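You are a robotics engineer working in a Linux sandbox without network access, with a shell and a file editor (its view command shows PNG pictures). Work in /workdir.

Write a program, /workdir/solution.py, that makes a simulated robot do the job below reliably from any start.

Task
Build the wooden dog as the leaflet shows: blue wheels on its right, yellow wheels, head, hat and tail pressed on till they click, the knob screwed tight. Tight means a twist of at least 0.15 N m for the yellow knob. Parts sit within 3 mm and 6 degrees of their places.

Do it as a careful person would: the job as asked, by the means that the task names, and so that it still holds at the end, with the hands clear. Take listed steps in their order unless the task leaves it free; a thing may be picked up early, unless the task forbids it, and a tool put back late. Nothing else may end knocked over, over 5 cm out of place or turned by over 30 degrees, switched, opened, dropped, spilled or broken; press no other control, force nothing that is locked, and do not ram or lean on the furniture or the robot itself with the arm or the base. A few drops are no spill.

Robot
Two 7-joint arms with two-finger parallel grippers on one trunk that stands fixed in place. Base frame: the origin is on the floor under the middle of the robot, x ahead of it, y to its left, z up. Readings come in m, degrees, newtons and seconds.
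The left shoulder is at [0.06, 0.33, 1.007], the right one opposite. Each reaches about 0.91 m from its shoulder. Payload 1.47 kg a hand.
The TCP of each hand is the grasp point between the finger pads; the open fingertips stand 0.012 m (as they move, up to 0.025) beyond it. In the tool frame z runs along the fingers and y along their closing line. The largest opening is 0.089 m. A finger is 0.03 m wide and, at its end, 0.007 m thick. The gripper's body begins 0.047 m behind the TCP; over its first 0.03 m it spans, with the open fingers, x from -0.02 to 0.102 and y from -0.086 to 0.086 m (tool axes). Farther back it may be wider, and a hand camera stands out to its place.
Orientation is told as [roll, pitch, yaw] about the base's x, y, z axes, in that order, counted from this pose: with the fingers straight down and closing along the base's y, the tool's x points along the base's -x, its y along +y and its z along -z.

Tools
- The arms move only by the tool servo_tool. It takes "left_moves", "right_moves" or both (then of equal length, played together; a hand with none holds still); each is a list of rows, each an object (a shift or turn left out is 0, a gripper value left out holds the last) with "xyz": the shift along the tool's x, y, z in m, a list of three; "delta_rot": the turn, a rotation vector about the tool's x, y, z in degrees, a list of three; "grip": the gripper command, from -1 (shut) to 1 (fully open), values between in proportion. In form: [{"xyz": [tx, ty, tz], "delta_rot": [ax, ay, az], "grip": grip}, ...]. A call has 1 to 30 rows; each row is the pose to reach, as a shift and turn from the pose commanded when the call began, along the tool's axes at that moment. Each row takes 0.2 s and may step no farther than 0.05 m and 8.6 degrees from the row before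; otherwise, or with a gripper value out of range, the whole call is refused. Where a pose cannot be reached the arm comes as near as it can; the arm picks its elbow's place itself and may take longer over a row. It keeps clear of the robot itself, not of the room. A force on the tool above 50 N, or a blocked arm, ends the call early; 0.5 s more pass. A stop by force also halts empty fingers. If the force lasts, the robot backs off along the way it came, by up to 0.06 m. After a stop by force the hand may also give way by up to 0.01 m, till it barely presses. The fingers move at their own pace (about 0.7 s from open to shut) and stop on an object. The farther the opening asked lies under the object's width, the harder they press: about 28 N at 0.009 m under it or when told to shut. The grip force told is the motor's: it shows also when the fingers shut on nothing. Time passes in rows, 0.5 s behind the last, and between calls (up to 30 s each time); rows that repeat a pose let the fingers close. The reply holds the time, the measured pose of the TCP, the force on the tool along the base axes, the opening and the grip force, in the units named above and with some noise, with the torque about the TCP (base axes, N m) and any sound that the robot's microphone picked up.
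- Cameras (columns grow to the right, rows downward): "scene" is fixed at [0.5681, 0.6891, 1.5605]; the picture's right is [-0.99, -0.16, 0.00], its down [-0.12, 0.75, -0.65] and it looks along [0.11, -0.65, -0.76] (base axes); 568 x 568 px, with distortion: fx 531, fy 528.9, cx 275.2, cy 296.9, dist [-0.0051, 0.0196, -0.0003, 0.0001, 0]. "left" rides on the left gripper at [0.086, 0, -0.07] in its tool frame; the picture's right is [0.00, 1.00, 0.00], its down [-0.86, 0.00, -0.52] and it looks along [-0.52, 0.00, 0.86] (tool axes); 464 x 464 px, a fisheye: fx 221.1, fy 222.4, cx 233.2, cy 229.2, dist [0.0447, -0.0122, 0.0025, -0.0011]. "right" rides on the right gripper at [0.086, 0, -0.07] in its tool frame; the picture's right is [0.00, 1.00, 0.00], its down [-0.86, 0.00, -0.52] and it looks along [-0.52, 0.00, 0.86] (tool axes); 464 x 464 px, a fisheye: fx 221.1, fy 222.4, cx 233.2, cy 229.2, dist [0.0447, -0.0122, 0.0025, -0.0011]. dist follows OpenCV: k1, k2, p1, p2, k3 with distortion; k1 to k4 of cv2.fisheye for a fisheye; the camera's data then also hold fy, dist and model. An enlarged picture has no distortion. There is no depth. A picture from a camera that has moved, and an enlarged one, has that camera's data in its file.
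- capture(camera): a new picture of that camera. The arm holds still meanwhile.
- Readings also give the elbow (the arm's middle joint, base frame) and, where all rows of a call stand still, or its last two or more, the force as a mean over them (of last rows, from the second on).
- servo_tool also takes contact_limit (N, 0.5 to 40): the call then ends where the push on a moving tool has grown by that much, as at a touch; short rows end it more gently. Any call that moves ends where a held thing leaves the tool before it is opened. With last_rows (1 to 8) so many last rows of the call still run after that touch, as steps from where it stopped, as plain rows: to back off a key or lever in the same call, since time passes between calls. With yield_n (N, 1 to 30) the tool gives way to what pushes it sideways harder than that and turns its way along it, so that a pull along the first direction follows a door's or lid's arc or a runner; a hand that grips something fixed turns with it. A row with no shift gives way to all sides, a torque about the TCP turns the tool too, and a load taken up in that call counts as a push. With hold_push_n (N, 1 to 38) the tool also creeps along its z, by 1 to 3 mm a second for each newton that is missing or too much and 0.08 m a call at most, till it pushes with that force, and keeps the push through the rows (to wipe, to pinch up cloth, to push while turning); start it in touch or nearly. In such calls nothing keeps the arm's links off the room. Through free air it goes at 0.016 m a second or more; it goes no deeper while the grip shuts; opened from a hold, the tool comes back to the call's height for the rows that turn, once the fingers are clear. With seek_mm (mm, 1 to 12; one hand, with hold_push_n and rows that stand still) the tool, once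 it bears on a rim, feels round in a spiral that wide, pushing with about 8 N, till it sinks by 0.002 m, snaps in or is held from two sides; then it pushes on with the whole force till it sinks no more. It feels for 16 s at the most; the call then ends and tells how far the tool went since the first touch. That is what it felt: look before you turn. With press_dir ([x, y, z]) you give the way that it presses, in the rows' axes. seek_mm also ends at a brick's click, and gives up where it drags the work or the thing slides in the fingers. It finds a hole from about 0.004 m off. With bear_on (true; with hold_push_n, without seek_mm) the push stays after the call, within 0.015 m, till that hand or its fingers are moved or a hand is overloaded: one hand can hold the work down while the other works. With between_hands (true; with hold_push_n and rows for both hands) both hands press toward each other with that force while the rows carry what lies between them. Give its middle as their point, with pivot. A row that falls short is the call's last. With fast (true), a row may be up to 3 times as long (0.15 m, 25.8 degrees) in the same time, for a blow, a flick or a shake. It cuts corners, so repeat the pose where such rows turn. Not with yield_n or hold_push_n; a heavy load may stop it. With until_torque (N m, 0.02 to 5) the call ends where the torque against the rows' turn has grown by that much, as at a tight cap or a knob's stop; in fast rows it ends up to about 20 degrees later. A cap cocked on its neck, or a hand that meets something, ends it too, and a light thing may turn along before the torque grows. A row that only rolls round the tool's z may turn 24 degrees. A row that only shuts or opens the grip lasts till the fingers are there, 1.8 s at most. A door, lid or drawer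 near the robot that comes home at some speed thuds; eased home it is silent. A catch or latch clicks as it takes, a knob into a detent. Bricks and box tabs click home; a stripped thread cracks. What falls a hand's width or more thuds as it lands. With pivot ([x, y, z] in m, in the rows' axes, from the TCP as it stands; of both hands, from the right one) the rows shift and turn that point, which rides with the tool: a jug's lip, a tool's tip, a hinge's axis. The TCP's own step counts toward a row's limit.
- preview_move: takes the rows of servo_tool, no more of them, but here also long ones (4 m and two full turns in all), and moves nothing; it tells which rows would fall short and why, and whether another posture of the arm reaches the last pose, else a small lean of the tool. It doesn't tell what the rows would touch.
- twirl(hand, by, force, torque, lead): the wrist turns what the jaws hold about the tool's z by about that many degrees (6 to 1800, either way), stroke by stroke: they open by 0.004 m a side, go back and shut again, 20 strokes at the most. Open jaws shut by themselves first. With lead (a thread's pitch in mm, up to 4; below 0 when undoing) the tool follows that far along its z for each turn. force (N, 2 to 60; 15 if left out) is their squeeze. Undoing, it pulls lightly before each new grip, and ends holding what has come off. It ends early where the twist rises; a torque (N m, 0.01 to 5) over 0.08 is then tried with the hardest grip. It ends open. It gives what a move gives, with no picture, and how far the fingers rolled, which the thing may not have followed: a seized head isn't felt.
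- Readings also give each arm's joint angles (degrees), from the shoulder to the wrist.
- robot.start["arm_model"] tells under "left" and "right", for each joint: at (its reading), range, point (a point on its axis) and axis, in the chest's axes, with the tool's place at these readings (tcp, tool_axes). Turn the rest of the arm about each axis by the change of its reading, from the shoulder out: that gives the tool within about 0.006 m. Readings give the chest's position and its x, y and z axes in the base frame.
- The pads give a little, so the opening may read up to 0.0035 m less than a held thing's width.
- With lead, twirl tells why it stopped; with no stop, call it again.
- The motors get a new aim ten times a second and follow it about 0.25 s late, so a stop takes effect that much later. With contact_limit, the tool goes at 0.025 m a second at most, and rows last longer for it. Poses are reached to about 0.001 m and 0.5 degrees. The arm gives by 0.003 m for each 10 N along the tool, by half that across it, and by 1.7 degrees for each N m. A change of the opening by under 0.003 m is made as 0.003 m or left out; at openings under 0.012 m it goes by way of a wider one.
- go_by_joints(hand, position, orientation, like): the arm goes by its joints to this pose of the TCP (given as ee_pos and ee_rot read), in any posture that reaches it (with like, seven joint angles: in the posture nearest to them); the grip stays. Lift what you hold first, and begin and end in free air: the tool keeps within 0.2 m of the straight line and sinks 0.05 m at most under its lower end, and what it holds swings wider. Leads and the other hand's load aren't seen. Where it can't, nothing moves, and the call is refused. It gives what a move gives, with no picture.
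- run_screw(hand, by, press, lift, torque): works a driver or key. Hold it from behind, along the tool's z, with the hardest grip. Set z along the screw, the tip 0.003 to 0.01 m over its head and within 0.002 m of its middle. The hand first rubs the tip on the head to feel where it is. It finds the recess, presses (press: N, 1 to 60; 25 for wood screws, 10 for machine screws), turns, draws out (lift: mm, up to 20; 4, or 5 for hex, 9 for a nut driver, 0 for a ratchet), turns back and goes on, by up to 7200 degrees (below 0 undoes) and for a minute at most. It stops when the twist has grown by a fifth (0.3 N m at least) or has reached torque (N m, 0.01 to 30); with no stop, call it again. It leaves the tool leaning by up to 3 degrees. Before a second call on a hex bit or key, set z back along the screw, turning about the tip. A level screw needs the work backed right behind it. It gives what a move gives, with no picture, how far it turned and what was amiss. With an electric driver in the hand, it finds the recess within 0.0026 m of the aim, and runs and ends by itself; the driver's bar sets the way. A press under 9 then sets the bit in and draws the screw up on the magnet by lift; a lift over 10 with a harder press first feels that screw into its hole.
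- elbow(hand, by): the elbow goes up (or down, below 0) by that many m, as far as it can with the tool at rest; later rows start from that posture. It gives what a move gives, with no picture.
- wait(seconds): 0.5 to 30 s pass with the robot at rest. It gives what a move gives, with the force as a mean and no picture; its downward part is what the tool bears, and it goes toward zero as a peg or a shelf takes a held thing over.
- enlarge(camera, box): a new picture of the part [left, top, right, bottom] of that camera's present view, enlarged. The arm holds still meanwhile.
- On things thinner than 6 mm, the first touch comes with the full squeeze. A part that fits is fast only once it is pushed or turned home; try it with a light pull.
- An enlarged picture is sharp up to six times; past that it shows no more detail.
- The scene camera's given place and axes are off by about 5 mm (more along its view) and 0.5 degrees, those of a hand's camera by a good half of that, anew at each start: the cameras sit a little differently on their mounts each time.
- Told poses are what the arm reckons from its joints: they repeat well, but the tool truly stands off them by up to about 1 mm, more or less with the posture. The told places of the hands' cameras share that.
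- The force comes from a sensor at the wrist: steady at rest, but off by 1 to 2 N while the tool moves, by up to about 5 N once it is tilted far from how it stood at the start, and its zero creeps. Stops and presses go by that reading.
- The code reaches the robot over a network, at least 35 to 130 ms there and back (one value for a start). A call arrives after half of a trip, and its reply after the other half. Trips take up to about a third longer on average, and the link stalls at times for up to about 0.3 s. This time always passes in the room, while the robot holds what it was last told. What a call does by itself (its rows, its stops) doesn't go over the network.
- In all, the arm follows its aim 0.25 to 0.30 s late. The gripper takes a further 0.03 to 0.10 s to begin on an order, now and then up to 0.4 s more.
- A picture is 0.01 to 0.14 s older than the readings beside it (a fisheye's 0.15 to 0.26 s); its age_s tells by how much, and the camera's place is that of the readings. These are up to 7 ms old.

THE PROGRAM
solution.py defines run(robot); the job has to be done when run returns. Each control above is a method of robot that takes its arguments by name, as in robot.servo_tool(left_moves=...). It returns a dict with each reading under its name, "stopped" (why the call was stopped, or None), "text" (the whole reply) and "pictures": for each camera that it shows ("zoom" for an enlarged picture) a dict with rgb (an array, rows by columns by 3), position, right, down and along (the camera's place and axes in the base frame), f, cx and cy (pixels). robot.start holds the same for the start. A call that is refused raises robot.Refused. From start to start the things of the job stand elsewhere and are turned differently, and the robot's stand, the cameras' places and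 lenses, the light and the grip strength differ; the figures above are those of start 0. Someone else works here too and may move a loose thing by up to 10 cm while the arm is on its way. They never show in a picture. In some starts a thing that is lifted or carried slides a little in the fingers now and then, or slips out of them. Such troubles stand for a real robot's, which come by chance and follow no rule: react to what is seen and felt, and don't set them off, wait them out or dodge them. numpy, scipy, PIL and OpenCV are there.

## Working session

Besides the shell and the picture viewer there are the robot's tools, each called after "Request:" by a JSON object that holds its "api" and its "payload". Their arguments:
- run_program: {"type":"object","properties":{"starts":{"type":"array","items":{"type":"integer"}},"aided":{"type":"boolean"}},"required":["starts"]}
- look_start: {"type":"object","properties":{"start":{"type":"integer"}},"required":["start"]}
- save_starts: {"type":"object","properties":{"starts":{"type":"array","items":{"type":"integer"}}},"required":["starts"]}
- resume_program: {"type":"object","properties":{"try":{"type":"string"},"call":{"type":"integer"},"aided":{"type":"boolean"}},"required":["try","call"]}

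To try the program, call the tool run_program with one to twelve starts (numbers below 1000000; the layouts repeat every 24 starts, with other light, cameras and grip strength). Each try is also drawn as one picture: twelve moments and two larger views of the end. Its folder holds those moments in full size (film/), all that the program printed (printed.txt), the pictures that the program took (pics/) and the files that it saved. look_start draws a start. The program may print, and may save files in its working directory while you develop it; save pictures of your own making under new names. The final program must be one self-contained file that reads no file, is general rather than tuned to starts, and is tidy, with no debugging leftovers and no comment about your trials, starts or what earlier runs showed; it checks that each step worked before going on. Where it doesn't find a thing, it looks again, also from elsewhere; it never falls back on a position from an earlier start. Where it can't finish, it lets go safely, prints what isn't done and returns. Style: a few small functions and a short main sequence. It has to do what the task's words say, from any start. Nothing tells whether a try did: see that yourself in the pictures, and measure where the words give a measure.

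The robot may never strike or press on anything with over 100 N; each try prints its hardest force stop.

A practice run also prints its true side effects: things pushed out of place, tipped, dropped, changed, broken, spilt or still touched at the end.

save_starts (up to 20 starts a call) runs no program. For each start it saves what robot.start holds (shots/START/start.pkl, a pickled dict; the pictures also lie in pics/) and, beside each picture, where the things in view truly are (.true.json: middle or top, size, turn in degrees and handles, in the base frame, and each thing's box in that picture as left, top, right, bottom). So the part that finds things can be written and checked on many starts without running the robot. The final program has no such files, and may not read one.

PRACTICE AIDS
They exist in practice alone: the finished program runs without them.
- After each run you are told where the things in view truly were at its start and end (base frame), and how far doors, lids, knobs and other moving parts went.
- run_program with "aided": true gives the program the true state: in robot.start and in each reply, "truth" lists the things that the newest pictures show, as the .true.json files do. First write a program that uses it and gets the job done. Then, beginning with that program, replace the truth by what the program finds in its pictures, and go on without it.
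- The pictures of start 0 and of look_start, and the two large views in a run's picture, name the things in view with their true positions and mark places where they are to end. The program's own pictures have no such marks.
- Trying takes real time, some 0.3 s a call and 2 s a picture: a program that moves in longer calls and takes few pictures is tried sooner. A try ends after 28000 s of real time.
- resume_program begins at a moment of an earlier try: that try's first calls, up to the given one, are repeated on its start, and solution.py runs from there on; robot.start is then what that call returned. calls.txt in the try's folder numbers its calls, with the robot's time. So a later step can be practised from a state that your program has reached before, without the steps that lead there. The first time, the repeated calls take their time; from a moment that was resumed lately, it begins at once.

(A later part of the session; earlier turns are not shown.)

```bash
cd /workdir; cat src/a_geo* src/b_parts* src/c_vision*
```

```text
"""Builds the wooden dog of the leaflet. Lengths are in mm, angles in degrees, poses are 4 x 4 matrices."""
from contextlib import suppress
from functools import cache, partial
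from itertools import chain

import cv2
import numpy as np
from scipy.ndimage import maximum_filter1d
from scipy.optimize import least_squares
from scipy.spatial import ConvexHull
from scipy.spatial.transform import Rotation

X, Y, Z = np.eye(3)
HERE, DOWN = np.eye(4), np.diag([-1.0, 1.0, -1.0, 1.0])
inv, norm = np.linalg.inv, np.linalg.norm


class Failed(Exception):
    """A step did not work."""


# ---------------------------------------------------------------- geometry

def shift(x=0.0, y=0.0, z=0.0):
    pose = np.eye(4)
    pose[:3, 3] = x, y, z
    return pose


def turn(axis, degrees=1.0):
    pose = np.eye(4)
    pose[:3, :3] = cv2.Rodrigues(np.radians(np.multiply(axis, degrees)))[0]
    return pose


def nudge(six):
    return shift(*six[:3]) @ turn(six[3:])


def apart(a, b):
    """The shift and the turn that lead from pose a to pose b, in a's axes."""
    step = inv(a) @ b
    return np.r_[step[:3, 3], Rotation.from_matrix(step[:3, :3]).as_rotvec(degrees=True)]


def carry(pose, points):
    return points @ pose[:3, :3].T + pose[:3, 3]


class Solid:
    """A convex piece of one paint."""

    def __init__(self, paint, points, at=HERE):
        self.paint, self.points = paint, carry(at, np.array(points, float))
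        self.planes = np.unique(ConvexHull(self.points).equations.round(5), axis=0)

    def depth(self, eye, rays):
        slope = rays @ self.planes[:, :3].T + 1e-12
        reach = -(self.planes[:, :3] @ eye + self.planes[:, 3]) / slope
        near, far = np.where(slope < 0, reach, 0).max(1), np.where(slope > 0, reach, np.inf).min(1)
        return np.where(near < far, near, np.inf)


def lathe(paint, profile, at=HERE):
    around = np.radians(np.arange(0, 360, 10))
    return Solid(paint, [(r * np.cos(a), r * np.sin(a), z) for r, z in profile for a in around], at)


def puck(paint, radius, low, high, chamfer=0.0, at=HERE):
    return lathe(paint, [(radius - chamfer, low), (radius, low + chamfer), (radius, high - chamfer), (radius - chamfer, high)], at)


def spot(paint, radius, at):
    return puck(paint, radius, -0.1, 0.1, at=at)


def ball(paint, radius, at):
    return lathe(paint, [(radius * np.sin(a), radius * np.cos(a)) for a in np.radians(np.arange(10, 180, 20))], at)


def block(paint, low, high, rounding=0.0):
    corners = np.array([(x, y, z) for x in (-1, 1) for y in (-1, 1) for z in (-1, 1)])
    bulge = np.array([(x, y, z) for x in (0, 1, 2) for y in (0, 1, 2) for z in (0, 1, 2) if 2 in (x, y, z)])
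    bulge = rounding * (bulge / norm(bulge, axis=1)[:, None] - 1)
    middle, half = np.add(high, low) / 2, np.abs(np.subtract(high, low)) / 2
    return Solid(paint, (middle + corners[:, None] * (half + bulge)).reshape(-1, 3))


# ---------------------------------------------------------------- the parts
# Each part's frame has its origin under its middle, x towards the dog's nose and z up.

def ear(side):
    outline = (10.3, 0), (15, 5), (15, 11), (11.7, 34)
    return Solid("brown", [(end * x, side * y, z) for end in (-1, 1) for y in (24.4, 29.2) for x, z in outline])


def ahead_of(x, solid):
    return Solid(solid.paint, np.maximum(solid.points, (x, -np.inf, -np.inf)))


SHAPES = {
    "body": [block("red", (-90, -24, 0), (90, 24, 50), 5), puck("wood", 10, 50, 60, at=shift(66)),
             block("wood", (61, -5, 60), (71, 5, 71.5)), puck("wood", 4, 50, 92, at=shift(-8)),
             puck("wood", 4, 50, 61, at=shift(-74)),
             *(spot("hole", 4.4, shift(x, y, 12) @ turn(X, 90)) for x in (-60, 60) for y in (-24, 24))],
    "blue wheel": [puck("blue", 24, 0, 14, 2.5), puck("wood", 4, 14, 64), puck("wood", 3, 63, 74, 1)],
    "yellow wheel": [puck("yellow", 24, 0, 14, 2.5), spot("white", 8, shift(z=14))],
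    "saddle": [block("green", (-25, -29, 16), (25, 29, 21), 1.5), block("green", (-25, -29, 0), (25, -24.6, 20), 1.5),
               block("green", (-25, 24.6, 0), (25, 29, 20), 1.5), spot("hole", 4.4, shift(z=21))],
    "drum": [puck("white", 19.85, 0, 26), puck("blue", 19.9, 1.2, 3.9), puck("blue", 19.9, 22.1, 24.8),
             spot("white", 19, shift(z=25.9)), spot("hole", 4.4, shift(z=26.1))],
    "knob": [lathe("yellow", [(12.3, 0), (13.7, 1.4), (13.7, 15.5), (11.5, 19), (7, 22), (1, 23)])],
    "collar": [puck("gold", 19, 0, 10, 1.8), spot("hole", 10.1, shift(z=10))],
    "head": [block("red", (-24, -23, 0), (24, 23, 42), 7), ahead_of(23, block("white", (16, -15, 2.5), (44, 15, 23), 7)),
             puck("wood", 3.2, 42, 57), ahead_of(43, ball("hole", 5, shift(42.5, 0, 17))),
             *(ahead_of(23.5, ball("hole", 4.7, shift(22, y, 29.5))) for y in (-10.7, 10.7))],
    "ears": [block("brown", (-11.7, -29.2, 30), (11.7, 29.2, 35), 1), ear(1), ear(-1), spot("hole", 4, shift(z=35))],
    "hat": [lathe("blue", [(10.2, 0), (11.8, 1.6), (11.8, 17.2), (10.7, 18.3)]), ball("yellow", 3.85, shift(z=21.4))],
    "tail": [lathe("red", [(10, 0), (10, 15.4), (5.1, 35)]), ball("white", 7.6, shift(z=40.6))],
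}

# The ways in which a part can lie: the usual ones, and those after a fall.
LYING, FLIPPED, TIPPED = turn(X, 90), turn(X, 180), turn(Y, 90)
RESTS = {
    "body": ([HERE, LYING], [inv(LYING)]),
    "blue wheel": ([HERE], [turn(Y, 109)]),
    "yellow wheel": ([HERE], [FLIPPED, TIPPED, inv(TIPPED)]),
    "saddle": ([HERE], [FLIPPED, LYING, TIPPED, inv(TIPPED)]),
    "drum": ([HERE], [TIPPED]),
    "knob": ([HERE], [TIPPED]),
    "collar": ([HERE], [TIPPED]),
    "head": ([HERE, LYING, inv(LYING)], [inv(TIPPED)]),
    "ears": ([HERE], [FLIPPED, LYING, turn(Y, 98), turn(Y, -98)]),
    "hat": ([HERE], [TIPPED]),
    "tail": ([HERE, turn(Y, 96)], []),
}
CORNERED = "body", "saddle", "head", "ears"

# Where a part may be pinched: a frame whose z points to the hand, the width there, turns about that z, and a cost.
ALL_ROUND, ACROSS, LENGTHWISE = range(0, 360, 15), (0, 180), (90, 270)
PINCHES = {
    "body": [(shift(-8, 0, 75), 8, ALL_ROUND, 0)],
    "post": [(shift(-8, 0, 77), 8, LENGTHWISE, 0)],
    "lying body": [(shift(x, 6, 25) @ inv(LYING), 50, ACROSS, cost) for x, cost in ((16, 0), (-32, 1.5))],
    "blue wheel": [(shift(z=44), 8, ALL_ROUND, 0)],
    "yellow wheel": [(shift(z=7), 48, ALL_ROUND, 0)],
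    "lying yellow wheel": [(shift(z=7), 48, ALL_ROUND, 0), (shift(z=4.5), 48, ALL_ROUND, 1)],
    "saddle": [(shift(z=14), 58, ACROSS, 0), (shift(z=18), 50, LENGTHWISE, 1), (shift(z=6), 58, ACROSS, 2)],
    "drum": [(shift(z=15), 40, ALL_ROUND, 0)],
    "knob": [(shift(z=11), 27.5, ALL_ROUND, 0)],
    "collar": [(shift(z=6), 38, ALL_ROUND, 0), (shift(z=8), 38, ALL_ROUND, 1)],
    "head": [(shift(z=24), 46, ACROSS, 0), (shift(11.5, 0, 17), 71, LENGTHWISE, 0.5)],
    "ears": [(shift(z=24), 58.4, ACROSS, 0), (shift(z=32), 23.4, LENGTHWISE, 1), (shift(z=14), 58.4, ACROSS, 2)],
    "hat": [(shift(z=11), 23.6, ALL_ROUND, 0)],
    "tail": [(shift(z=11), 20, ALL_ROUND, 0)],
    "lying tail": [(shift(z=11), 20, ACROSS, 0), (shift(2, 0, 24) @ turn(Y, -96), 48.5, (75, 90, 105, 255, 270, 285), 0.5)],
}
PINCHES |= {"lying " + kind: PINCHES[kind] + [(shift(z=length / 2) @ inv(TIPPED), length, LENGTHWISE, 1)]
            for kind, length in (("drum", 26), ("knob", 23), ("hat", 25.3))}

# Where a part belongs in the body's frame, and how far above that its hole meets the peg.
WHEEL_SEATS = {kind: [shift(x, y, 12) @ turn(X, -90) for x in (60, -60)] for kind, y in (("blue wheel", -38), ("yellow wheel", 26))}
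SEATS = {"saddle": (shift(-8, 0, 34), 42), "drum": (shift(-8, 0, 55), 37), "knob": (shift(-8, 0, 81), 11),
         "collar": (shift(66, 0, 50), 21.5), "head": (shift(66, 0, 60), 11.5), "ears": (shift(66, 0, 72), 30),
         "hat": (shift(66, 0, 107), 10), "tail": (shift(-74, 0, 50), 11)}


class Thing:
    def __init__(self, kind, pose=HERE):
        self.kind, self.pose, self.solids, self.paints = kind, pose, list(SHAPES[kind]), {SHAPES[kind][0].paint}

    def add(self, kind, seat):
        self.solids += [Solid(solid.paint, solid.points, seat) for solid in SHAPES[kind]]
        self.paints.add(SHAPES[kind][0].paint)

    def placed(self):
        return [(solid, self.pose) for solid in self.solids]

    def points(self, pose=None):
        return carry(self.pose if pose is None else pose, np.concatenate([solid.points for solid in self.solids]))

    def middle(self):
        return carry(self.pose, self.solids[0].points.mean(0))

    def pinch(self, pose=None):
        lying = (self.pose if pose is None else pose)[2, 2] < 0.7 and "lying " + self.kind in PINCHES
        return "lying " * int(lying) + self.kind

    def alike(self, pose):
        """The pose and those that differ only by the part's symmetry."""
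        step = 15 if self.kind not in CORNERED else 180 if self.kind in ("saddle", "ears") else 360
        return np.array([pose @ turn(Z, yaw) for yaw in range(0, 360, step)])


# ---------------------------------------------------------------- seeing

# Log red/green, log blue/green and brightness of each paint, matt and with a sheen, against those of the wood around it.
PAINTS = dict(red=[(0.92, 0.08, 0.0)], blue=[(-0.8, 0.8, 0.1)], yellow=[(0.05, -0.82, 0.02)], green=[(-0.95, -0.36, 0.0)],
              gold=[(0.12, -0.72, 0.03), (0.15, -0.5, 0.07)], brown=[(0.33, -0.13, -0.1), (0.29, -0.01, -0.08)],
              white=[(-0.12, 0.27, 0.15), (-0.15, 0.29, 0.05)], black=[(-0.12, 0.33, -0.33)])


def likeness(tint, full):
    share = np.clip(tint @ full / (full @ full), 0.85, 1.6)
    return np.clip(1.1 - norm(tint - share[..., None] * full, axis=2) / norm(full) / 0.7, 0, 1)


def sample(image, at):
    return cv2.remap(image, at.astype(np.float32), None, cv2.INTER_LINEAR, borderMode=cv2.BORDER_REPLICATE)


class Picture:
    """An enlarged picture with its camera's pose. 'Placed' solids are pairs of a solid and its pose."""

    def __init__(self, data, pose):
        self.rgb, self.pose = data["rgb"].astype(np.float32), pose
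        self.focal, self.centre = data["f"], np.array([data["cx"], data["cy"]])
        self.logs = logs = np.log(cv2.GaussianBlur(self.rgb, (0, 0), 0.8) + 4)
        tint = np.dstack([logs[..., 0] - logs[..., 1], logs[..., 2] - logs[..., 1], 0.3 * logs.max(2)])
        wood = np.hypot(tint[..., 0] - 0.14, tint[..., 1] + 0.42) < 0.22
        tint -= np.median(tint[wood] if wood.any() else tint[0], axis=0)
        self.paints = {name: np.max([likeness(tint, np.float32(full)) for full in shades], 0) for name, shades in PAINTS.items()}
        self.paints["blue"] = np.maximum(self.paints["blue"] - 0.3 * self.paints["white"], 0)

    def pixels(self, points):
        seen = carry(inv(self.pose), points)
        return self.centre + self.focal * seen[:, :2] / np.maximum(seen[:, 2:], 1)

    def rays(self, pixels):
        return np.c_[(pixels - self.centre) / self.focal, np.ones(len(pixels))] @ self.pose[:3, :3].T

    def foremost(self, pixels, placed):
        """Which of the placed solids shows at each pixel; one past the last where none does."""
        rays, depths = self.rays(pixels), np.full((len(placed) + 1, len(pixels)), np.inf)
        depths[-1] = 1e6
        for depth, (solid, pose) in zip(depths, placed):
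            outline = self.pixels(carry(pose, solid.points))
            near = ((pixels >= outline.min(0)) & (pixels <= outline.max(0))).all(1)
            depth[near] = solid.depth(carry(inv(pose), self.pose[:3, 3]), rays[near] @ inv(pose)[:3, :3].T)
        return depths.argmin(0)

    def outline(self, solid, pose):
        """Points of a solid along its outline, and the outline's outward normals in the picture."""
        flat = self.pixels(carry(pose, solid.points))
        first = cv2.convexHull(flat.astype(np.float32), returnPoints=False)[:, 0]
        second = np.roll(first, -1)
        sides = flat[second] - flat[first]
        lengths = norm(sides, axis=1) + 1e-9
        along = np.arange(2, min(lengths.sum(), 3000), 4)
        k = np.searchsorted(lengths.cumsum(), along)
        share = ((along - lengths.cumsum()[k]) / lengths[k] + 1)[:, None]
        points = solid.points[first[k]] * (1 - share) + solid.points[second[k]] * share
        return points, sides[k][:, ::-1] * (1, -1) / lengths[k, None]

    def borders(self, solids, pose, others, ground="wood"):
        """The outline points that should show as a change of paint, with the paints inside and outside, and their solids."""
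        placed = [(solid, pose) for solid in solids] + list(others)
        paints = np.array([solid.paint for solid, _ in placed] + [ground])
        outlines = [self.outline(solid, pose) for solid in solids]
        points, normals = (np.concatenate(column) for column in zip(*outlines))
        owner = np.repeat(np.arange(len(solids)), [len(outline[0]) for outline in outlines])
        pixels = self.pixels(carry(pose, points))
        front = self.foremost(np.concatenate([pixels + d * normals for d in (-3, -0.3, 0.3, 3)]), placed).reshape(4, -1)
        inner, outer = paints[front[1]], paints[front[2]]
        keep = (front[1] == owner) & (inner != outer) & (paints[front[0]] == inner) & (paints[front[3]] == outer)
        keep &= ~(np.isin(inner, ("wood", "hole")) & np.isin(outer, ("wood", "hole"))) & (outer != "hand") & (inner != "hand")
        keep &= ((pixels > 5) & (pixels < np.array(self.rgb.shape[1::-1]) - 6)).all(1)
        return [column[keep] for column in (points, pixels, normals, inner, outer, owner)]

    def details(self, solids, pose, others):
        """How far the outlines of the solids, bare pegs too, lie on edges of any kind. Each solid has its say, however small."""
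        _, pixels, normals, _, _, owner = self.borders(solids, pose, others, ground="bench")
        if not len(pixels):
            return 0.0
        lines = sample(self.logs, pixels[:, None] + np.arange(-3.5, 4)[:, None] * normals[:, None])
        plain = np.clip(np.abs(lines[:, 4:] - lines[:, :-4]).max((1, 2)) / 0.1 - 1.2, -0.5, 0.5)
        return (plain / np.sqrt(np.bincount(owner)[owner] * len(owner))).sum()

    def edges(self, pixels, normals, inner, outer, reach):
        """Where the paint does change, within reach pixels along the normals, and how plainly. In shade, any sharp edge counts a little."""
        steps = np.arange(-reach - 4, reach + 5)
        lines = pixels[:, None] + steps[:, None] * normals[:, None]
        inside = sum(sample(self.paints[name], lines) * ((inner == name) * 1.0 - (outer == name))[:, None] for name in PAINTS)
        drop = cv2.filter2D(inside, -1, np.array([[1, 1, 1, 1, 0, -1, -1, -1, -1]]) / 4)[:, 4:-4]
        found = pixels + ((drop * (1 - 0.3 * (steps[4:-4] / reach) ** 2)).argmax(1) - reach)[:, None] * normals
        fine = np.linspace(-3, 3, 13)
        for _ in range(2):
            change = (np.diff(sample(self.rgb, found[:, None] + fine[:, None] * normals[:, None]), axis=1) ** 2).sum(2) + 1e-6
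            found = found + (change @ (fine[1:] - 0.25) / change.sum(1))[:, None] * normals
        sides = np.log(sample(self.rgb, found[:, None] + np.array([-3.5, -2.5, 2.5, 3.5])[:, None] * normals[:, None]) + 12)
        contrast = np.abs(sides[:, :2].mean(1) - sides[:, 2:].mean(1)).max(1) * (reach < 6)
        return found, np.maximum(np.clip(2 * drop.max(1) - 0.3, 0, 1), np.clip(2 * contrast - 0.25, 0, 0.35))

    def fit(self, solids, pose, spread, others=(), axes=HERE, reaches=(5, 12, 28)):
        """Moves solids onto their edges, by about spread along and round the axes. Gives the pose and the share that fits.

        Their size may give a little too, so that a small error in it is not taken for a change of distance."""
        frame, spread = axes.copy(), np.r_[spread, 35 / np.ptp(np.concatenate([solid.points for solid in solids]), axis=0).max()]
        frame[:3, 3] = carry(pose, solids[0].points.mean(0))
        within = inv(frame) @ pose

        def moved(change):
            return frame @ nudge(change[:6]) @ np.diag([1 + change[6] / 100] * 3 + [1]) @ within

        def errors(change, points, found, normals):
            return ((self.pixels(carry(moved(change), points)) - found) * normals).sum(1)

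        def misfit(change, edges, weight, scale):
            error = errors(change, *edges) / scale
            return np.r_[change / spread, 0.6 * np.sign(error) * np.sqrt(weight * np.log1p(error ** 2))]

        def attempt(widest):
            change = np.zeros(7)
            for reach in (widest, widest // 2 + 1, widest // 4 + 2, 3):
                points, pixels, normals, inner, outer, _ = self.borders(solids, moved(change), others)
                if len(points) < 10:
                    return np.zeros(7), 0.0
                found, weight = self.edges(pixels, normals, inner, outer, reach)
                edges = points, found, normals
                change = least_squares(misfit, change, x_scale=np.minimum(spread, 1), max_nfev=8,
                                       args=(edges, weight, max(reach / 4, 0.8))).x
            return change, np.mean(np.minimum(2 * weight, 1) * (np.abs(errors(change, *edges)) < 1.6))

        change, share = max(map(attempt, reaches), key=lambda result: result[1] - 0.012 * norm(result[0] / spread) ** 2)
        return frame @ nudge(change[:6]) @ within, share

    def ground(self, pixel, height):
        ray = self.rays(np.array([pixel]))[0]
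        return self.pose[:3, 3] + ray * (height - self.pose[2, 3]) / ray[2]

    def blobs(self, paints):
        """The middle, the size and the area of each patch of these paints, in pixels."""
        painted, blobs = np.max([self.paints[paint] for paint in paints], 0), []
        for level in (0.45, 0.75):
            mask = cv2.morphologyEx(np.uint8(painted > level), cv2.MORPH_CLOSE, np.ones((5, 5)))
            found = [(box[:2] + box[2:4] / 2, box[2:4], box[4]) for box in cv2.connectedComponentsWithStats(mask)[2][1:] if box[4] > 25]
            blobs += [blob for blob in found if all(norm(blob[0] - other[0]) > 15 for other in blobs)]
        return blobs

    def sketch(self, solids, pose):
        """The solids' paints as they would show, each with a mask, and the pixel of the masks' corner."""
        clouds = sorted(((carry(pose, s.points), s.paint) for s in solids), key=lambda c: -norm(c[0].mean(0) - self.pose[:3, 3]))
        flats, paints = [self.pixels(points) for points, _ in clouds], [paint for _, paint in clouds]
        low, high = np.concatenate(flats).min(0).astype(int) - 8, np.concatenate(flats).max(0).astype(int) + 9
        drawn = np.zeros(np.minimum(high - low, 900)[::-1], np.uint8)
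        for flat, paint in zip(flats, paints):
            cv2.fillConvexPoly(drawn, cv2.convexHull(np.int32(8 * (flat - low))), paints.index(paint) + 1, shift=3)
        return {paint: np.float32(drawn == paints.index(paint) + 1) for paint in set(paints) - {"wood"}}, drawn, low

    def match(self, solids, pose, play):
        """Slides the solids by up to play pixels till they cover their paints best. Gives the likeness and the pose."""
        masks, drawn, corner = self.sketch(solids, pose)
        around = cv2.dilate(np.float32(drawn > 0), np.ones((11, 11))) - 0.7 * masks.pop("hole", 0)
        cover, size = 0, np.add(drawn.shape[::-1], 2 * play)
        for paint, mask in masks.items():
            window = cv2.warpAffine(self.paints[paint], np.float32(np.c_[np.eye(2), play - corner]), size)
            cover += cv2.matchTemplate(window, mask - around * (1 - mask), cv2.TM_CCORR)
        _, best, _, at = cv2.minMaxLoc(cover / (sum(mask.sum() for mask in masks.values()) + 1))
        middle = carry(pose, solids[0].points.mean(0))
        return best, shift(*self.ground(self.pixels(middle[None])[0] + at - play, middle[2]) - middle) @ pose

    def erase(self, thing):
        _, drawn, corner = self.sketch(thing.solids, thing.pose)
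        hidden = cv2.warpAffine(cv2.dilate(drawn, np.ones((5, 5))), np.float32(np.c_[np.eye(2), corner]), self.rgb.shape[1::-1])
        for paint in self.paints.values():
            paint[hidden > 0] = 0

    def shows(self, points):
        pixels = self.pixels(points)
        return ((pixels > 0) & (pixels < np.array(self.rgb.shape[1::-1]) - 1)).all(1)
```

```bash
cd /workdir; cat src/d_arm* src/e_bench* src/f_search*
```

```text
# ---------------------------------------------------------------- the arms

OPEN, SLACK = 88.9, 12


def finger_reach(opening):
    """How far the fingertips stand beyond the TCP."""
    return np.sqrt(55 ** 2 - (opening / 2 - 9) ** 2) - 30


def hand_boxes(narrow, wide):
    """The room that the hand takes up, in tool axes, while its fingers go from one opening to the other."""
    tip, inner, outer = finger_reach(narrow), narrow / 2, wide / 2
    finger = [((-15.5, inner, tip - 12), (15.5, outer + 7.5, tip)), ((-15.5, inner, tip - 42), (15.5, outer + 13, tip - 12)),
              ((-15, inner, tip - 58), (15, outer + 28, tip - 42)), ((-15, inner, -95), (15, outer + 48, tip - 58))]
    mirrored = [(np.multiply(low, (1, -1, 1)), np.multiply(high, (1, -1, 1))) for low, high in finger]
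    return finger + mirrored + [((-24, -51, -82), (32, 51, -45)), ((-57, -45, -135), (40, 45, -82)),
                                ((40, -16, -100), (114, 16, -64)), ((-45, -45, -260), (45, 45, -135))]


def box_points(low, high, spacing=14):
    ticks = [np.linspace(a, b, int(abs(b - a) / spacing) + 2) for a, b in zip(low, high)]
    grid = np.stack(np.meshgrid(*ticks), -1).reshape(-1, 3)
    return grid[((grid == low) | (grid == high)).any(1)]


def hand_points(narrow, wide):
    return np.concatenate([box_points(low, high, 6 if high[2] > -25 else 14) for low, high in hand_boxes(narrow, wide)])


class Arm:
    def __init__(self, robot, side):
        self.robot, self.side, self.reading = robot, side, robot.start
        self.held, self.hold, self.clicked, self.shunned = None, HERE, False, []
        model, chest = robot.start["arm_model"][side], np.array(robot.start["chest position"])
        self.at, self.range = np.radians(model["at"]), np.radians(model["range"])
        self.points, self.axes = 1000 * (model["point"] + chest), np.array(model["axis"])
        self.tool = shift(*1000 * (model["tcp"] + chest))
        self.tool[:3, :3] = Rotation.from_matrix(np.transpose(model["tool_axes"])).as_matrix()
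        self.shoulder, self.sign = self.points[1], np.sign(self.points[1, 1])
        self.lens = robot.start["pictures"][side]
        camera = shift(*1000 * np.array(self.lens["position"]))
        camera[:3, :3] = Rotation.from_matrix(np.transpose([self.lens[axis] for axis in ("right", "down", "along")])).as_matrix()
        self.mount = inv(self.pose) @ camera

    def __getitem__(self, name):
        return np.array(self.reading[f"{self.side}_{name}"])

    @property
    def pose(self):
        pose = shift(*1000 * self["ee_pos"])
        pose[:3, :3] = Rotation.from_euler("xyz", self["ee_rot"], degrees=True).as_matrix()
        return pose @ DOWN

    @property
    def opening(self):
        return 1000 * float(self["opening"])

    def forward(self, q):
        """For rows of joint angles: the tool's axes and place, and each joint's point and axis."""
        R, t, points, axes = np.tile(np.eye(3), (len(q), 1, 1)), np.zeros((len(q), 3)), [], []
        for j in range(7):
            points.append(R @ self.points[j] + t)
            axes.append(R @ self.axes[j])
            R = R @ Rotation.from_rotvec(np.outer(q[:, j] - self.at[j], self.axes[j])).as_matrix()
            t = points[-1] - R @ self.points[j]
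        return R @ self.tool[:3, :3], R @ self.tool[:3, 3] + t, np.stack(points, 1), np.stack(axes, 1)

    def posture(self, pose):
        """Easy joint angles (radians) for a pose of the tool, or None."""
        q = np.radians([[0, 20, 0, 90, 0, 60, 0], [-40, 40, 50, 90, -45, 60, 0], [40, 40, -50, 90, 45, 60, 0],
                        [0, 30, 0, 100, 0, -45, 0]])
        wrist = pose[:3, 3] - 247 * pose[:3, 2] - self.shoulder
        q[:, 0] += np.arctan2(wrist[1], wrist[0])
        q[:, [0, 2, 4]] *= np.sign(self.axes[0][2])
        R, t, points, axes = self.forward(q)
        twist = Rotation.from_matrix(pose[:3, :3] @ R.transpose(0, 2, 1)).as_quat()
        q[:, 6] += 2 * np.arctan2((twist[:, :3] * axes[:, 6]).sum(1), twist[:, 3])
        for _ in range(25):
            R, t, points, axes = self.forward(q)
            miss = np.hstack([pose[:3, 3] - t, 200 * Rotation.from_matrix(pose[:3, :3] @ R.transpose(0, 2, 1)).as_rotvec()])
            J = np.concatenate([np.cross(axes, t[:, None] - points), 200 * axes], 2)
            JJ = J.transpose(0, 2, 1) @ J
            change = (J @ np.linalg.solve(JJ + 200 * np.eye(6), miss[..., None]))[..., 0]
            q = q + change / np.maximum(1, 2 * np.abs(change).max(1, keepdims=True))
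        q = (q + np.pi) % (2 * np.pi) - np.pi
        room = np.degrees(np.minimum(q - self.range[:, 0], self.range[:, 1] - q).min(1))
        cost = 3 / np.maximum(room, 1) + 20 / np.sqrt(np.abs(np.linalg.eigvalsh(JJ)[:, 0]) + 1) - points[:, 3, 2] / 500
        cost[(norm(miss, axis=1) > 0.5) | (room < 5)] = np.inf
        return q[cost.argmin()] if np.isfinite(cost.min()) else None

    def wound_up(self):
        """Tells whether the wrist has flipped over where it need not have."""
        easy = self.posture(self.pose)
        return easy is not None and abs(self["joint angles"][4]) > max(105, abs(np.degrees(easy[4])) + 45)

    def strain(self, poses):
        """A rough cost of poses of the tool: stretched out, leaning far over, with the wrist wound up, or where a mishap was."""
        wrist = poses[..., :3, 3] - 247 * poses[..., :3, 2] - self.shoulder
        length = norm(wrist, axis=-1)
        ahead = (wrist * poses[..., :3, 2]).sum(-1) / length
        spare = 645 + 76 * np.sqrt(1 - ahead ** 2) - length
        cost = 20 / np.maximum(spare, 1) + 0.15 * (1 - (wrist * poses[..., :3, 0]).sum(-1) / length) ** 2
        cost += 2 * (1 + poses[..., 2, 2]) ** 2 + 4 * np.minimum(ahead, 0) ** 2
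        for pose in self.shunned:
            cost += 1.5 * ((((poses - pose) * (1, 1, 1, 0.008)) ** 2).sum((-1, -2)) < 1)
        return np.where((spare > 12) & (length > 270) & (poses[..., 2, 2] < -0.35), cost, np.inf)

    def way(self, goal):
        """Poses along the straight line to the goal, turning the way round that the wrist allows."""
        def bearing(place):
            return np.degrees(np.arctan2(*(place - self.shoulder)[1::-1])) + 180

        def numbers(pose):
            lean = np.cross(pose[:3, 2], Z)
            lean *= np.degrees(np.arctan2(norm(lean), -pose[2, 2])) / (norm(lean) + 1e-12)
            yaw = apart(HERE, turn(-lean) @ pose @ DOWN)[5]
            return np.r_[pose[:3, 3], lean, (yaw - bearing(pose[:3, 3]) + 180) % 360 - 180]

        ends = numbers(self.pose), numbers(goal)
        count = int(np.abs((ends[1] - ends[0]) / (24, 24, 24, 6, 6, 6, 6)).max()) + 2
        return np.array([nudge(n[:6]) @ turn(Z, n[6] + bearing(n[:3])) @ DOWN for n in np.linspace(*ends, count)])

    def note(self, reading):
        """Takes in a reply; what the hand holds rides along. Gives the reason of a stop."""
        self.reading = reading
        self.clicked |= any(line.startswith("heard") and ("snap" in line or "click" in line) for line in reading["text"].splitlines())
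        if self.held:
            self.held.pose = self.pose @ inv(self.hold)
        return reading["stopped"]

    def rows(self, rows, **options):
        return self.note(self.robot.servo_tool(**{self.side + "_moves": rows}, **options))

    def follow(self, poses, pace=35, **options):
        """Takes the tool through the poses along straight lines and lets it rest. Gives the reason of a stop."""
        path = [self.pose]
        for pose in poses:
            start, step = path[-1], apart(path[-1], pose)
            count = int(max(norm(step[:3]) / pace, norm(step[3:]) / 7)) + 1
            path += [start @ nudge(step * (i + 1) / count) for i in range(count)]
        for first in range(0, len(path) - 1, 20):
            steps = [apart(path[first], pose) for pose in path[first + 1:first + 21]]
            rows = [dict(xyz=list(step[:3] / 1000), delta_rot=list(step[3:])) for step in steps]
            if self.rows(rows + rows[-1:], **options):
                return self.reading["stopped"]

    def go(self, *poses, pace=35, within=0.5):
        """Like follow, through free air, and makes sure of the last pose."""
        for _ in range(4):
            if self.follow(poses, pace):
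                raise Failed(f"the {self.side} arm was stopped: {self.reading['stopped']}")
            poses = poses[-1:]
            if self.miss(poses[0]) < within:
                return
        if self.miss(poses[0]) > within + 2:
            raise Failed(f"the {self.side} arm fell short")

    def miss(self, pose):
        return norm(apart(self.pose, pose) * (1, 1, 1, 1.5, 1.5, 1.5))

    def descend(self, by, pace=1.5, newtons=3):
        """Goes straight down till the tool touches something. Gives the reason of a stop."""
        return self.follow([shift(z=-by) @ self.pose], pace, contact_limit=newtons)

    def rise(self, height):
        self.follow([shift(z=max(height - self.pose[2, 3], 0)) @ self.pose], 15)

    def jump(self, pose):
        like = self.posture(pose)
        try:
            self.note(self.robot.go_by_joints(
                hand=self.side, position=list(pose[:3, 3] / 1000), **({} if like is None else dict(like=list(np.degrees(like)))),
                orientation=list(Rotation.from_matrix((pose @ DOWN)[:3, :3]).as_euler("xyz", degrees=True))))
        except self.robot.Refused as refusal:
            raise Failed(f"the {self.side} arm found no way: {refusal}")

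    def grip(self, opening):
        self.rows([dict(grip=float(np.clip(2 * opening / OPEN - 1, -1, 1)))] * 2)

    def push(self, newtons, rows, slide=np.zeros(3), **options):
        """Pushes straight down with that force, while the tool slides on by so much each row."""
        rows = [dict(xyz=list(i * slide @ self.pose[:3, :3] / 1000)) for i in range(rows)]
        return self.rows(rows, hold_push_n=newtons, press_dir=list(-self.pose[2, :3]), **options)

    def placed(self):
        return [(block("hand", low, high), self.pose) for low, high in hand_boxes(self.opening - 1, self.opening + 3)[:9]]

    def picture(self, box):
        self.note(self.robot.wait(seconds=0.5))
        return Picture(self.robot.enlarge(camera=self.side, box=box)["pictures"]["zoom"], self.pose @ self.mount)

    def look(self, points):
        """A picture of the part of the fisheye's view that holds the points."""
        seen = carry(inv(self.pose @ self.mount), points)
        aside = norm(seen[:, :2], axis=1, keepdims=True) + 1e-9
        flat = np.clip(self.lens["f"] * np.arctan2(aside, seen[:, 2:]) * seen[:, :2] / aside, (-150, -210), (150, 110))
        half = np.clip(np.ptp(flat, axis=0).max() / 2 + 8, 64, 150)
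        middle = np.clip((flat.min(0) + flat.max(0)) / 2, half - 215, 215 - half) + (self.lens["cx"], self.lens["cy"])
        return self.picture(np.r_[middle.round() - round(half), middle.round() + round(half)].astype(int).tolist())

    def calibrate(self):
        """Finds the camera's true place on the hand from a picture of the open fingertips."""
        outline = (13.3, 12), (15.3, 10), (15.3, -25)
        tips = [Solid("black", [(end * x, side * (self.opening / 2 + y), z) for end in (-1, 1) for y in (1, 7.4) for x, z in outline])
                for side in (-1, 1)]
        rest = [(block("hand", (-20, side * 49, -60), (20, side * 70, -4)), self.pose) for side in (-1, 1)]
        rest.append((block("hand", (-20, -70, -80), (20, 70, -15)), self.pose))
        picture = self.look(carry(self.pose, np.array([(0, -64, 10), (0, 64, 10)])))
        pose, share = picture.fit(tips, self.pose, (5, 5, 5, 0.01, 0.01, 0.01), rest, reaches=(12, 28, 48))
        if share > 0.62:
            self.mount = inv(pose) @ picture.pose
        return share > 0.62


# ---------------------------------------------------------------- the bench

TABLE, TRAY_FLOOR, TRAY_RIM, TRAY_HALF = 705, 710, 719, np.array([135, 150])
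CORNER, SIZE = np.array([250, -850]), (1700, 900)


def cells(points):
    """The row and the column of points in the bench's maps, which have a cell for each square mm."""
    at = np.rint(points[..., :2] - CORNER).astype(np.int32)
    return np.clip(at[..., 1], 0, SIZE[0] - 1), np.clip(at[..., 0], 0, SIZE[1] - 1)


def covered(points):
    mask = np.zeros(SIZE, np.uint8)
    cv2.fillConvexPoly(mask, cv2.convexHull(np.stack(cells(points)[::-1], 1)), 1)
    return mask > 0


def tray_corners(tray, inset=0):
    return carry(tray, np.array([(x, y, 0) for x in (-1, 1) for y in (-1, 1)]) * np.r_[TRAY_HALF - inset, 0])


class Bench:
    """The trays and the things on the table, and where they leave room."""

    def __init__(self, trays):
        self.trays, self.things, self.ground = trays, [], np.full(SIZE, TABLE, np.float32)
        for tray in trays:
            self.ground[covered(tray_corners(tray))] = TRAY_RIM
            self.ground[covered(tray_corners(tray, 6))] = TRAY_FLOOR
        corners = np.concatenate([tray_corners(tray) for tray in trays])
        self.usable = covered(np.r_[corners, corners + (-15, 215, 0)])
        self.front, self.back, self.middle = corners[:, 0].min(), corners[:, 0].max(), corners[:, :2].mean(0)

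    def among_parts(self, place, beyond):
        return self.back - 370 < place[0] < self.back + beyond

    def heights(self, without=()):
        """The height of the bench's top, with a wall for the toys and the leaflet that stand behind the parts."""
        behind = np.arange(SIZE[1]) + CORNER[0] - max([self.back] + [thing.middle()[0] + 40 for thing in self.things])
        heights = np.maximum(self.ground, TABLE + np.float32(np.interp(behind, (8, 10, 40, 110), (0, 65, 75, 280))))
        for thing in self.things:
            for solid, pose in thing.placed() if thing not in without else ():
                points = carry(pose, solid.points)
                under = covered(points)
                heights[under] = np.maximum(heights[under], points[:, 2].max())
        return heights

    def widened(self, margins, without=()):
        heights = self.heights(without)
        return np.dstack([cv2.dilate(heights, cv2.getStructuringElement(cv2.MORPH_ELLIPSE, (2 * m + 1,) * 2)) for m in margins])

    def settle(self, thing, pose):
        """The pose, moved up or down till the thing rests on the table or the tray under its middle."""
        points = thing.points(pose)
        floor = TRAY_FLOOR if np.median(self.ground[cells(points)]) > TABLE else TABLE
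        return shift(z=floor - points[:, 2].min()) @ pose

    def level(self, thing):
        """Takes a slight lean out of a thing's pose, and settles it."""
        up, middle = thing.pose[:3, :3] @ thing.pose[2, :3].round(), shift(*thing.middle())
        if norm(up - Z) < 0.03:
            thing.pose = self.settle(thing, middle @ turn(np.degrees(np.cross(up, Z))) @ inv(middle) @ thing.pose)

    def room(self, without):
        """How far each cell is from anything that stands up from the floor, and from the strip along the table's edge."""
        free = (self.heights(without) <= TRAY_FLOOR) & (np.arange(SIZE[1]) + CORNER[0] > self.front)
        return cv2.distanceTransform(np.uint8(free), cv2.DIST_L2, 5)

    def sites(self, half, wish, without=()):
        """Frames on a flat floor with a free rectangle of that half size round them, and their costs."""
        room = np.minimum(self.room(without), cv2.distanceTransform(np.uint8(self.usable), cv2.DIST_L2, 5))
        places = np.array([(x, y, 0) for x in range(380, 840, 8) for y in range(-560, 761, 8)], float)
        places = places[room[cells(places)] > min(half)]
        places[:, 2] = self.ground[cells(places)]
        patch, frames, costs = box_points((-half[0], -half[1], 0), (*half, 0), 8)[::2], [], []
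        for yaw in range(0, 360, 15 if half[0] != half[1] else 30):
            spare = room[cells(places[:, None] + carry(turn(Z, yaw), patch))].min(1)
            cost = np.where(spare > 4, 10 / (spare + 0.1) + norm(places[:, :2] - wish, axis=1) / 150, np.inf)
            while np.isfinite(cost).any():
                frames.append(shift(*places[cost.argmin()]) @ turn(Z, yaw))
                costs.append(cost.min())
                cost[norm(places - frames[-1][:3, 3], axis=1) < 70] = np.inf
        if not frames:
            raise Failed("there is no room on the bench")
        best = np.argsort(costs)[:120]
        return np.array(frames)[best], np.array(costs)[best]


def lifts(heights, poses, points):
    """How far each pose would have to rise for its points to clear each map of heights."""
    result = np.empty((len(poses), heights.shape[2]))
    for i in range(0, len(poses), 200):
        some = poses[i:i + 200].astype(np.float32)
        cloud = points.astype(np.float32) @ some[:, :3, :3].transpose(0, 2, 1) + some[:, None, :3, 3]
        result[i:i + 200] = (heights[cells(cloud)] - cloud[..., 2:]).max(1)
    return result


@cache
def grips_of(pinch):
    """The poses of the tool in a part's frame that pinch it, with their widths and costs."""
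    grips = []
    for frame, width, yaws, extra in PINCHES[pinch]:
        for tilt in {sign * tilt for sign in (1, -1) for tilt in (0, 15, 30, 45, 60, 68, 95, 120, 135, 155)}:
            for aside, depth, cost in ((0, 11, 0), (0, 7.5, 0.1), (0, 4, 0.3), (7, 4, 0.6), (-7, 4, 0.6), (10, 4, 1.2), (-10, 4, 1.2)):
                tool = turn(Y, tilt) @ DOWN @ shift(aside, 0, depth - finger_reach(width))
                grips += [(frame @ turn(Z, yaw) @ tool, width, extra + cost + abs(tilt) / 100) for yaw in yaws]
    return [np.array(column) for column in zip(*grips)]


def transfers(arms, heights, pinch, stages):
    """The grips that suit a thing at each stage of some courses, their widths, and the cost for each arm, course and grip."""
    grips, widths, costs = grips_of(pinch)
    for stage in stages:
        poses = np.reshape(stage, (-1, 1, 4, 4)) @ grips
        costs = costs + np.array([arm.strain(poses) for arm in arms])
        poses = np.broadcast_to(poses, costs.shape[1:] + (4, 4))
        for width in set(widths):
            some = np.isfinite(costs).any(0) & (widths == width)
            unique, index = np.unique(poses[some].round(2) + 0.0, axis=0, return_inverse=True)
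            touching = lifts(heights, unique, hand_points(width, width + SLACK)) > -1.5
            costs[:, some] += np.where(touching, (np.inf, 2, 0.7, 0.2), 0).sum(1)[index.ravel()]
        some = np.isfinite(costs).any((0, 1))
        grips, widths, costs = grips[some], widths[some], costs[..., some]
    return grips, widths, costs


# ---------------------------------------------------------------- finding things

RESTING, LEANING, HELD = (6, 6, 0.7, 0.3, 0.3, 6), (6, 6, 4, 10, 10, 6), (0.9, 0.4, 1.3, 0.8, 1.5, 0.8)


def find_trays(pictures):
    """Lays the pictures flat on the rims' plane and looks on each side for a rectangle of edges of a tray's size."""
    places = np.stack(np.meshgrid(np.arange(400.0, 920), np.arange(-700.0, 700), TRAY_RIM), -1).reshape(-1, 3)
    edges, weights = 0, 1e-6
    for picture in pictures:
        flat = sample(np.log(picture.rgb.sum(2) + 12), picture.pixels(places).reshape(1400, -1, 2))
        ridge = [np.clip(-cv2.Sobel(cv2.GaussianBlur(flat, (0, 0), 1.5), -1, *way), 0, 0.06) for way in ((2, 0), (0, 2))]
        weight = (picture.shows(places) * np.exp(-norm(places[:, :2] - picture.pose[:2, 3], axis=1) / 150)).reshape(1400, -1, 1)
        edges, weights = edges + weight * np.dstack(ridge), weights + weight
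    edges, best = np.float32(edges / weights), {}
    for yaw in range(-20, 21):
        corners, sides = tray_corners(shift(190, 190) @ turn(Z, yaw), 2)[:, :2], np.zeros((2, 381, 381), np.uint8)
        for way, a, b in ((0, 0, 1), (0, 2, 3), (1, 0, 2), (1, 1, 3)):
            cv2.line(sides[way], np.int32(8 * corners[a]), np.int32(8 * corners[b]), 255, 2, cv2.LINE_AA, 3)
        match = cv2.matchTemplate(edges, np.float32(np.dstack(sides)), cv2.TM_CCORR)
        for first in (0, 510):
            _, score, _, (x, y) = cv2.minMaxLoc(match[first:first + 510])
            best[first] = max(best.get(first, ()), (score, x + 590, y + first - 510, yaw))
    return [shift(x, y) @ turn(Z, yaw) for _, x, y, yaw in best.values()]


def guesses(picture, bench, thing, rest, likely):
    """Poses in which the thing, lying that way, would look like one of the picture's patches of its paints."""
    middle = shift(*-thing.solids[0].points.mean(0))
    for centre, size, area in picture.blobs(thing.paints):
        pose = bench.settle(thing, shift(*picture.ground(centre, TRAY_RIM)) @ rest @ middle)
        place = picture.ground(centre, (pose @ inv(middle))[2, 3])
        masks, drawn, _ = picture.sketch(thing.solids, pose)
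        if likely(place) and area > 0.25 * masks[thing.solids[0].paint].sum():
            play = int(np.clip((size.max() - min(drawn.shape)) / 2 + 14, 8, 60))
            for yaw in range(0, 360, 12) if thing.kind in CORNERED or abs(rest[2, 2]) < 0.9 else [0]:
                cover, pose = picture.match(thing.solids, shift(*place) @ turn(Z, yaw) @ rest @ middle, play)
                yield cover, bench.settle(thing, pose), picture


def search(pictures, bench, thing, likely, others=()):
    """The pose at a likely place that suits the pictures best, and how well it does, from 0 to 1."""
    def nearness(picture, pose):
        return (picture.shows(thing.points(pose)).mean() > 0.5) * np.exp(-norm(picture.pose[:2, 3] - pose[:2, 3]) / 150) + 1e-9

    def trial(odds, pose, picture, spread):
        pose, share = picture.fit(thing.solids, pose, spread, others, reaches=(5, 12))
        covers = [(picture.match(thing.solids, pose, 2)[0], weight) for picture in pictures if (weight := nearness(picture, pose)) > 1e-9]
        cover = max(sum(cover * weight for cover, weight in covers), 0) / (sum(weight for _, weight in covers) + 1e-9)
        score = odds * cover ** 0.6 * share ** 0.4
        return score * (1 + picture.details(thing.solids, pose, others) / 2), pose, score

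    def trials(odds, pose, picture):
        """The thing lying flat and, in a close view, leaning on something."""
        yield (flat := trial(odds, pose, picture, RESTING))
        if len(pictures) == 1 and 0.35 < flat[2] < 0.8:
            leaning = trial(0.89, flat[1], picture, LEANING)
            if np.ptp((thing.points(leaning[1]) - thing.points(flat[1]))[:, 2]) > 6:
                yield leaning

    results, (usual, fallen) = [(0.0, thing.pose, 0.0)], RESTS[thing.kind]
    if thing.pose is not HERE:
        results += trials(1, thing.pose, max(pictures, key=lambda picture: nearness(picture, thing.pose)))
    for rest, odds, count in [(rest, 1, 4) for rest in usual] + [(rest, 0.89, 2) for rest in fallen]:
        found, tried = [guess for picture in pictures for guess in guesses(picture, bench, thing, rest, likely)], []
        for _, pose, picture in sorted(found, key=lambda guess: -guess[0]):
            if len(tried) < count and all(np.abs(apart(pose, other)).max() > 30 for other in tried):
                tried.append(pose)
                results += trials(odds, pose, picture)
    return max(results, key=lambda result: result[0])[1:]
```

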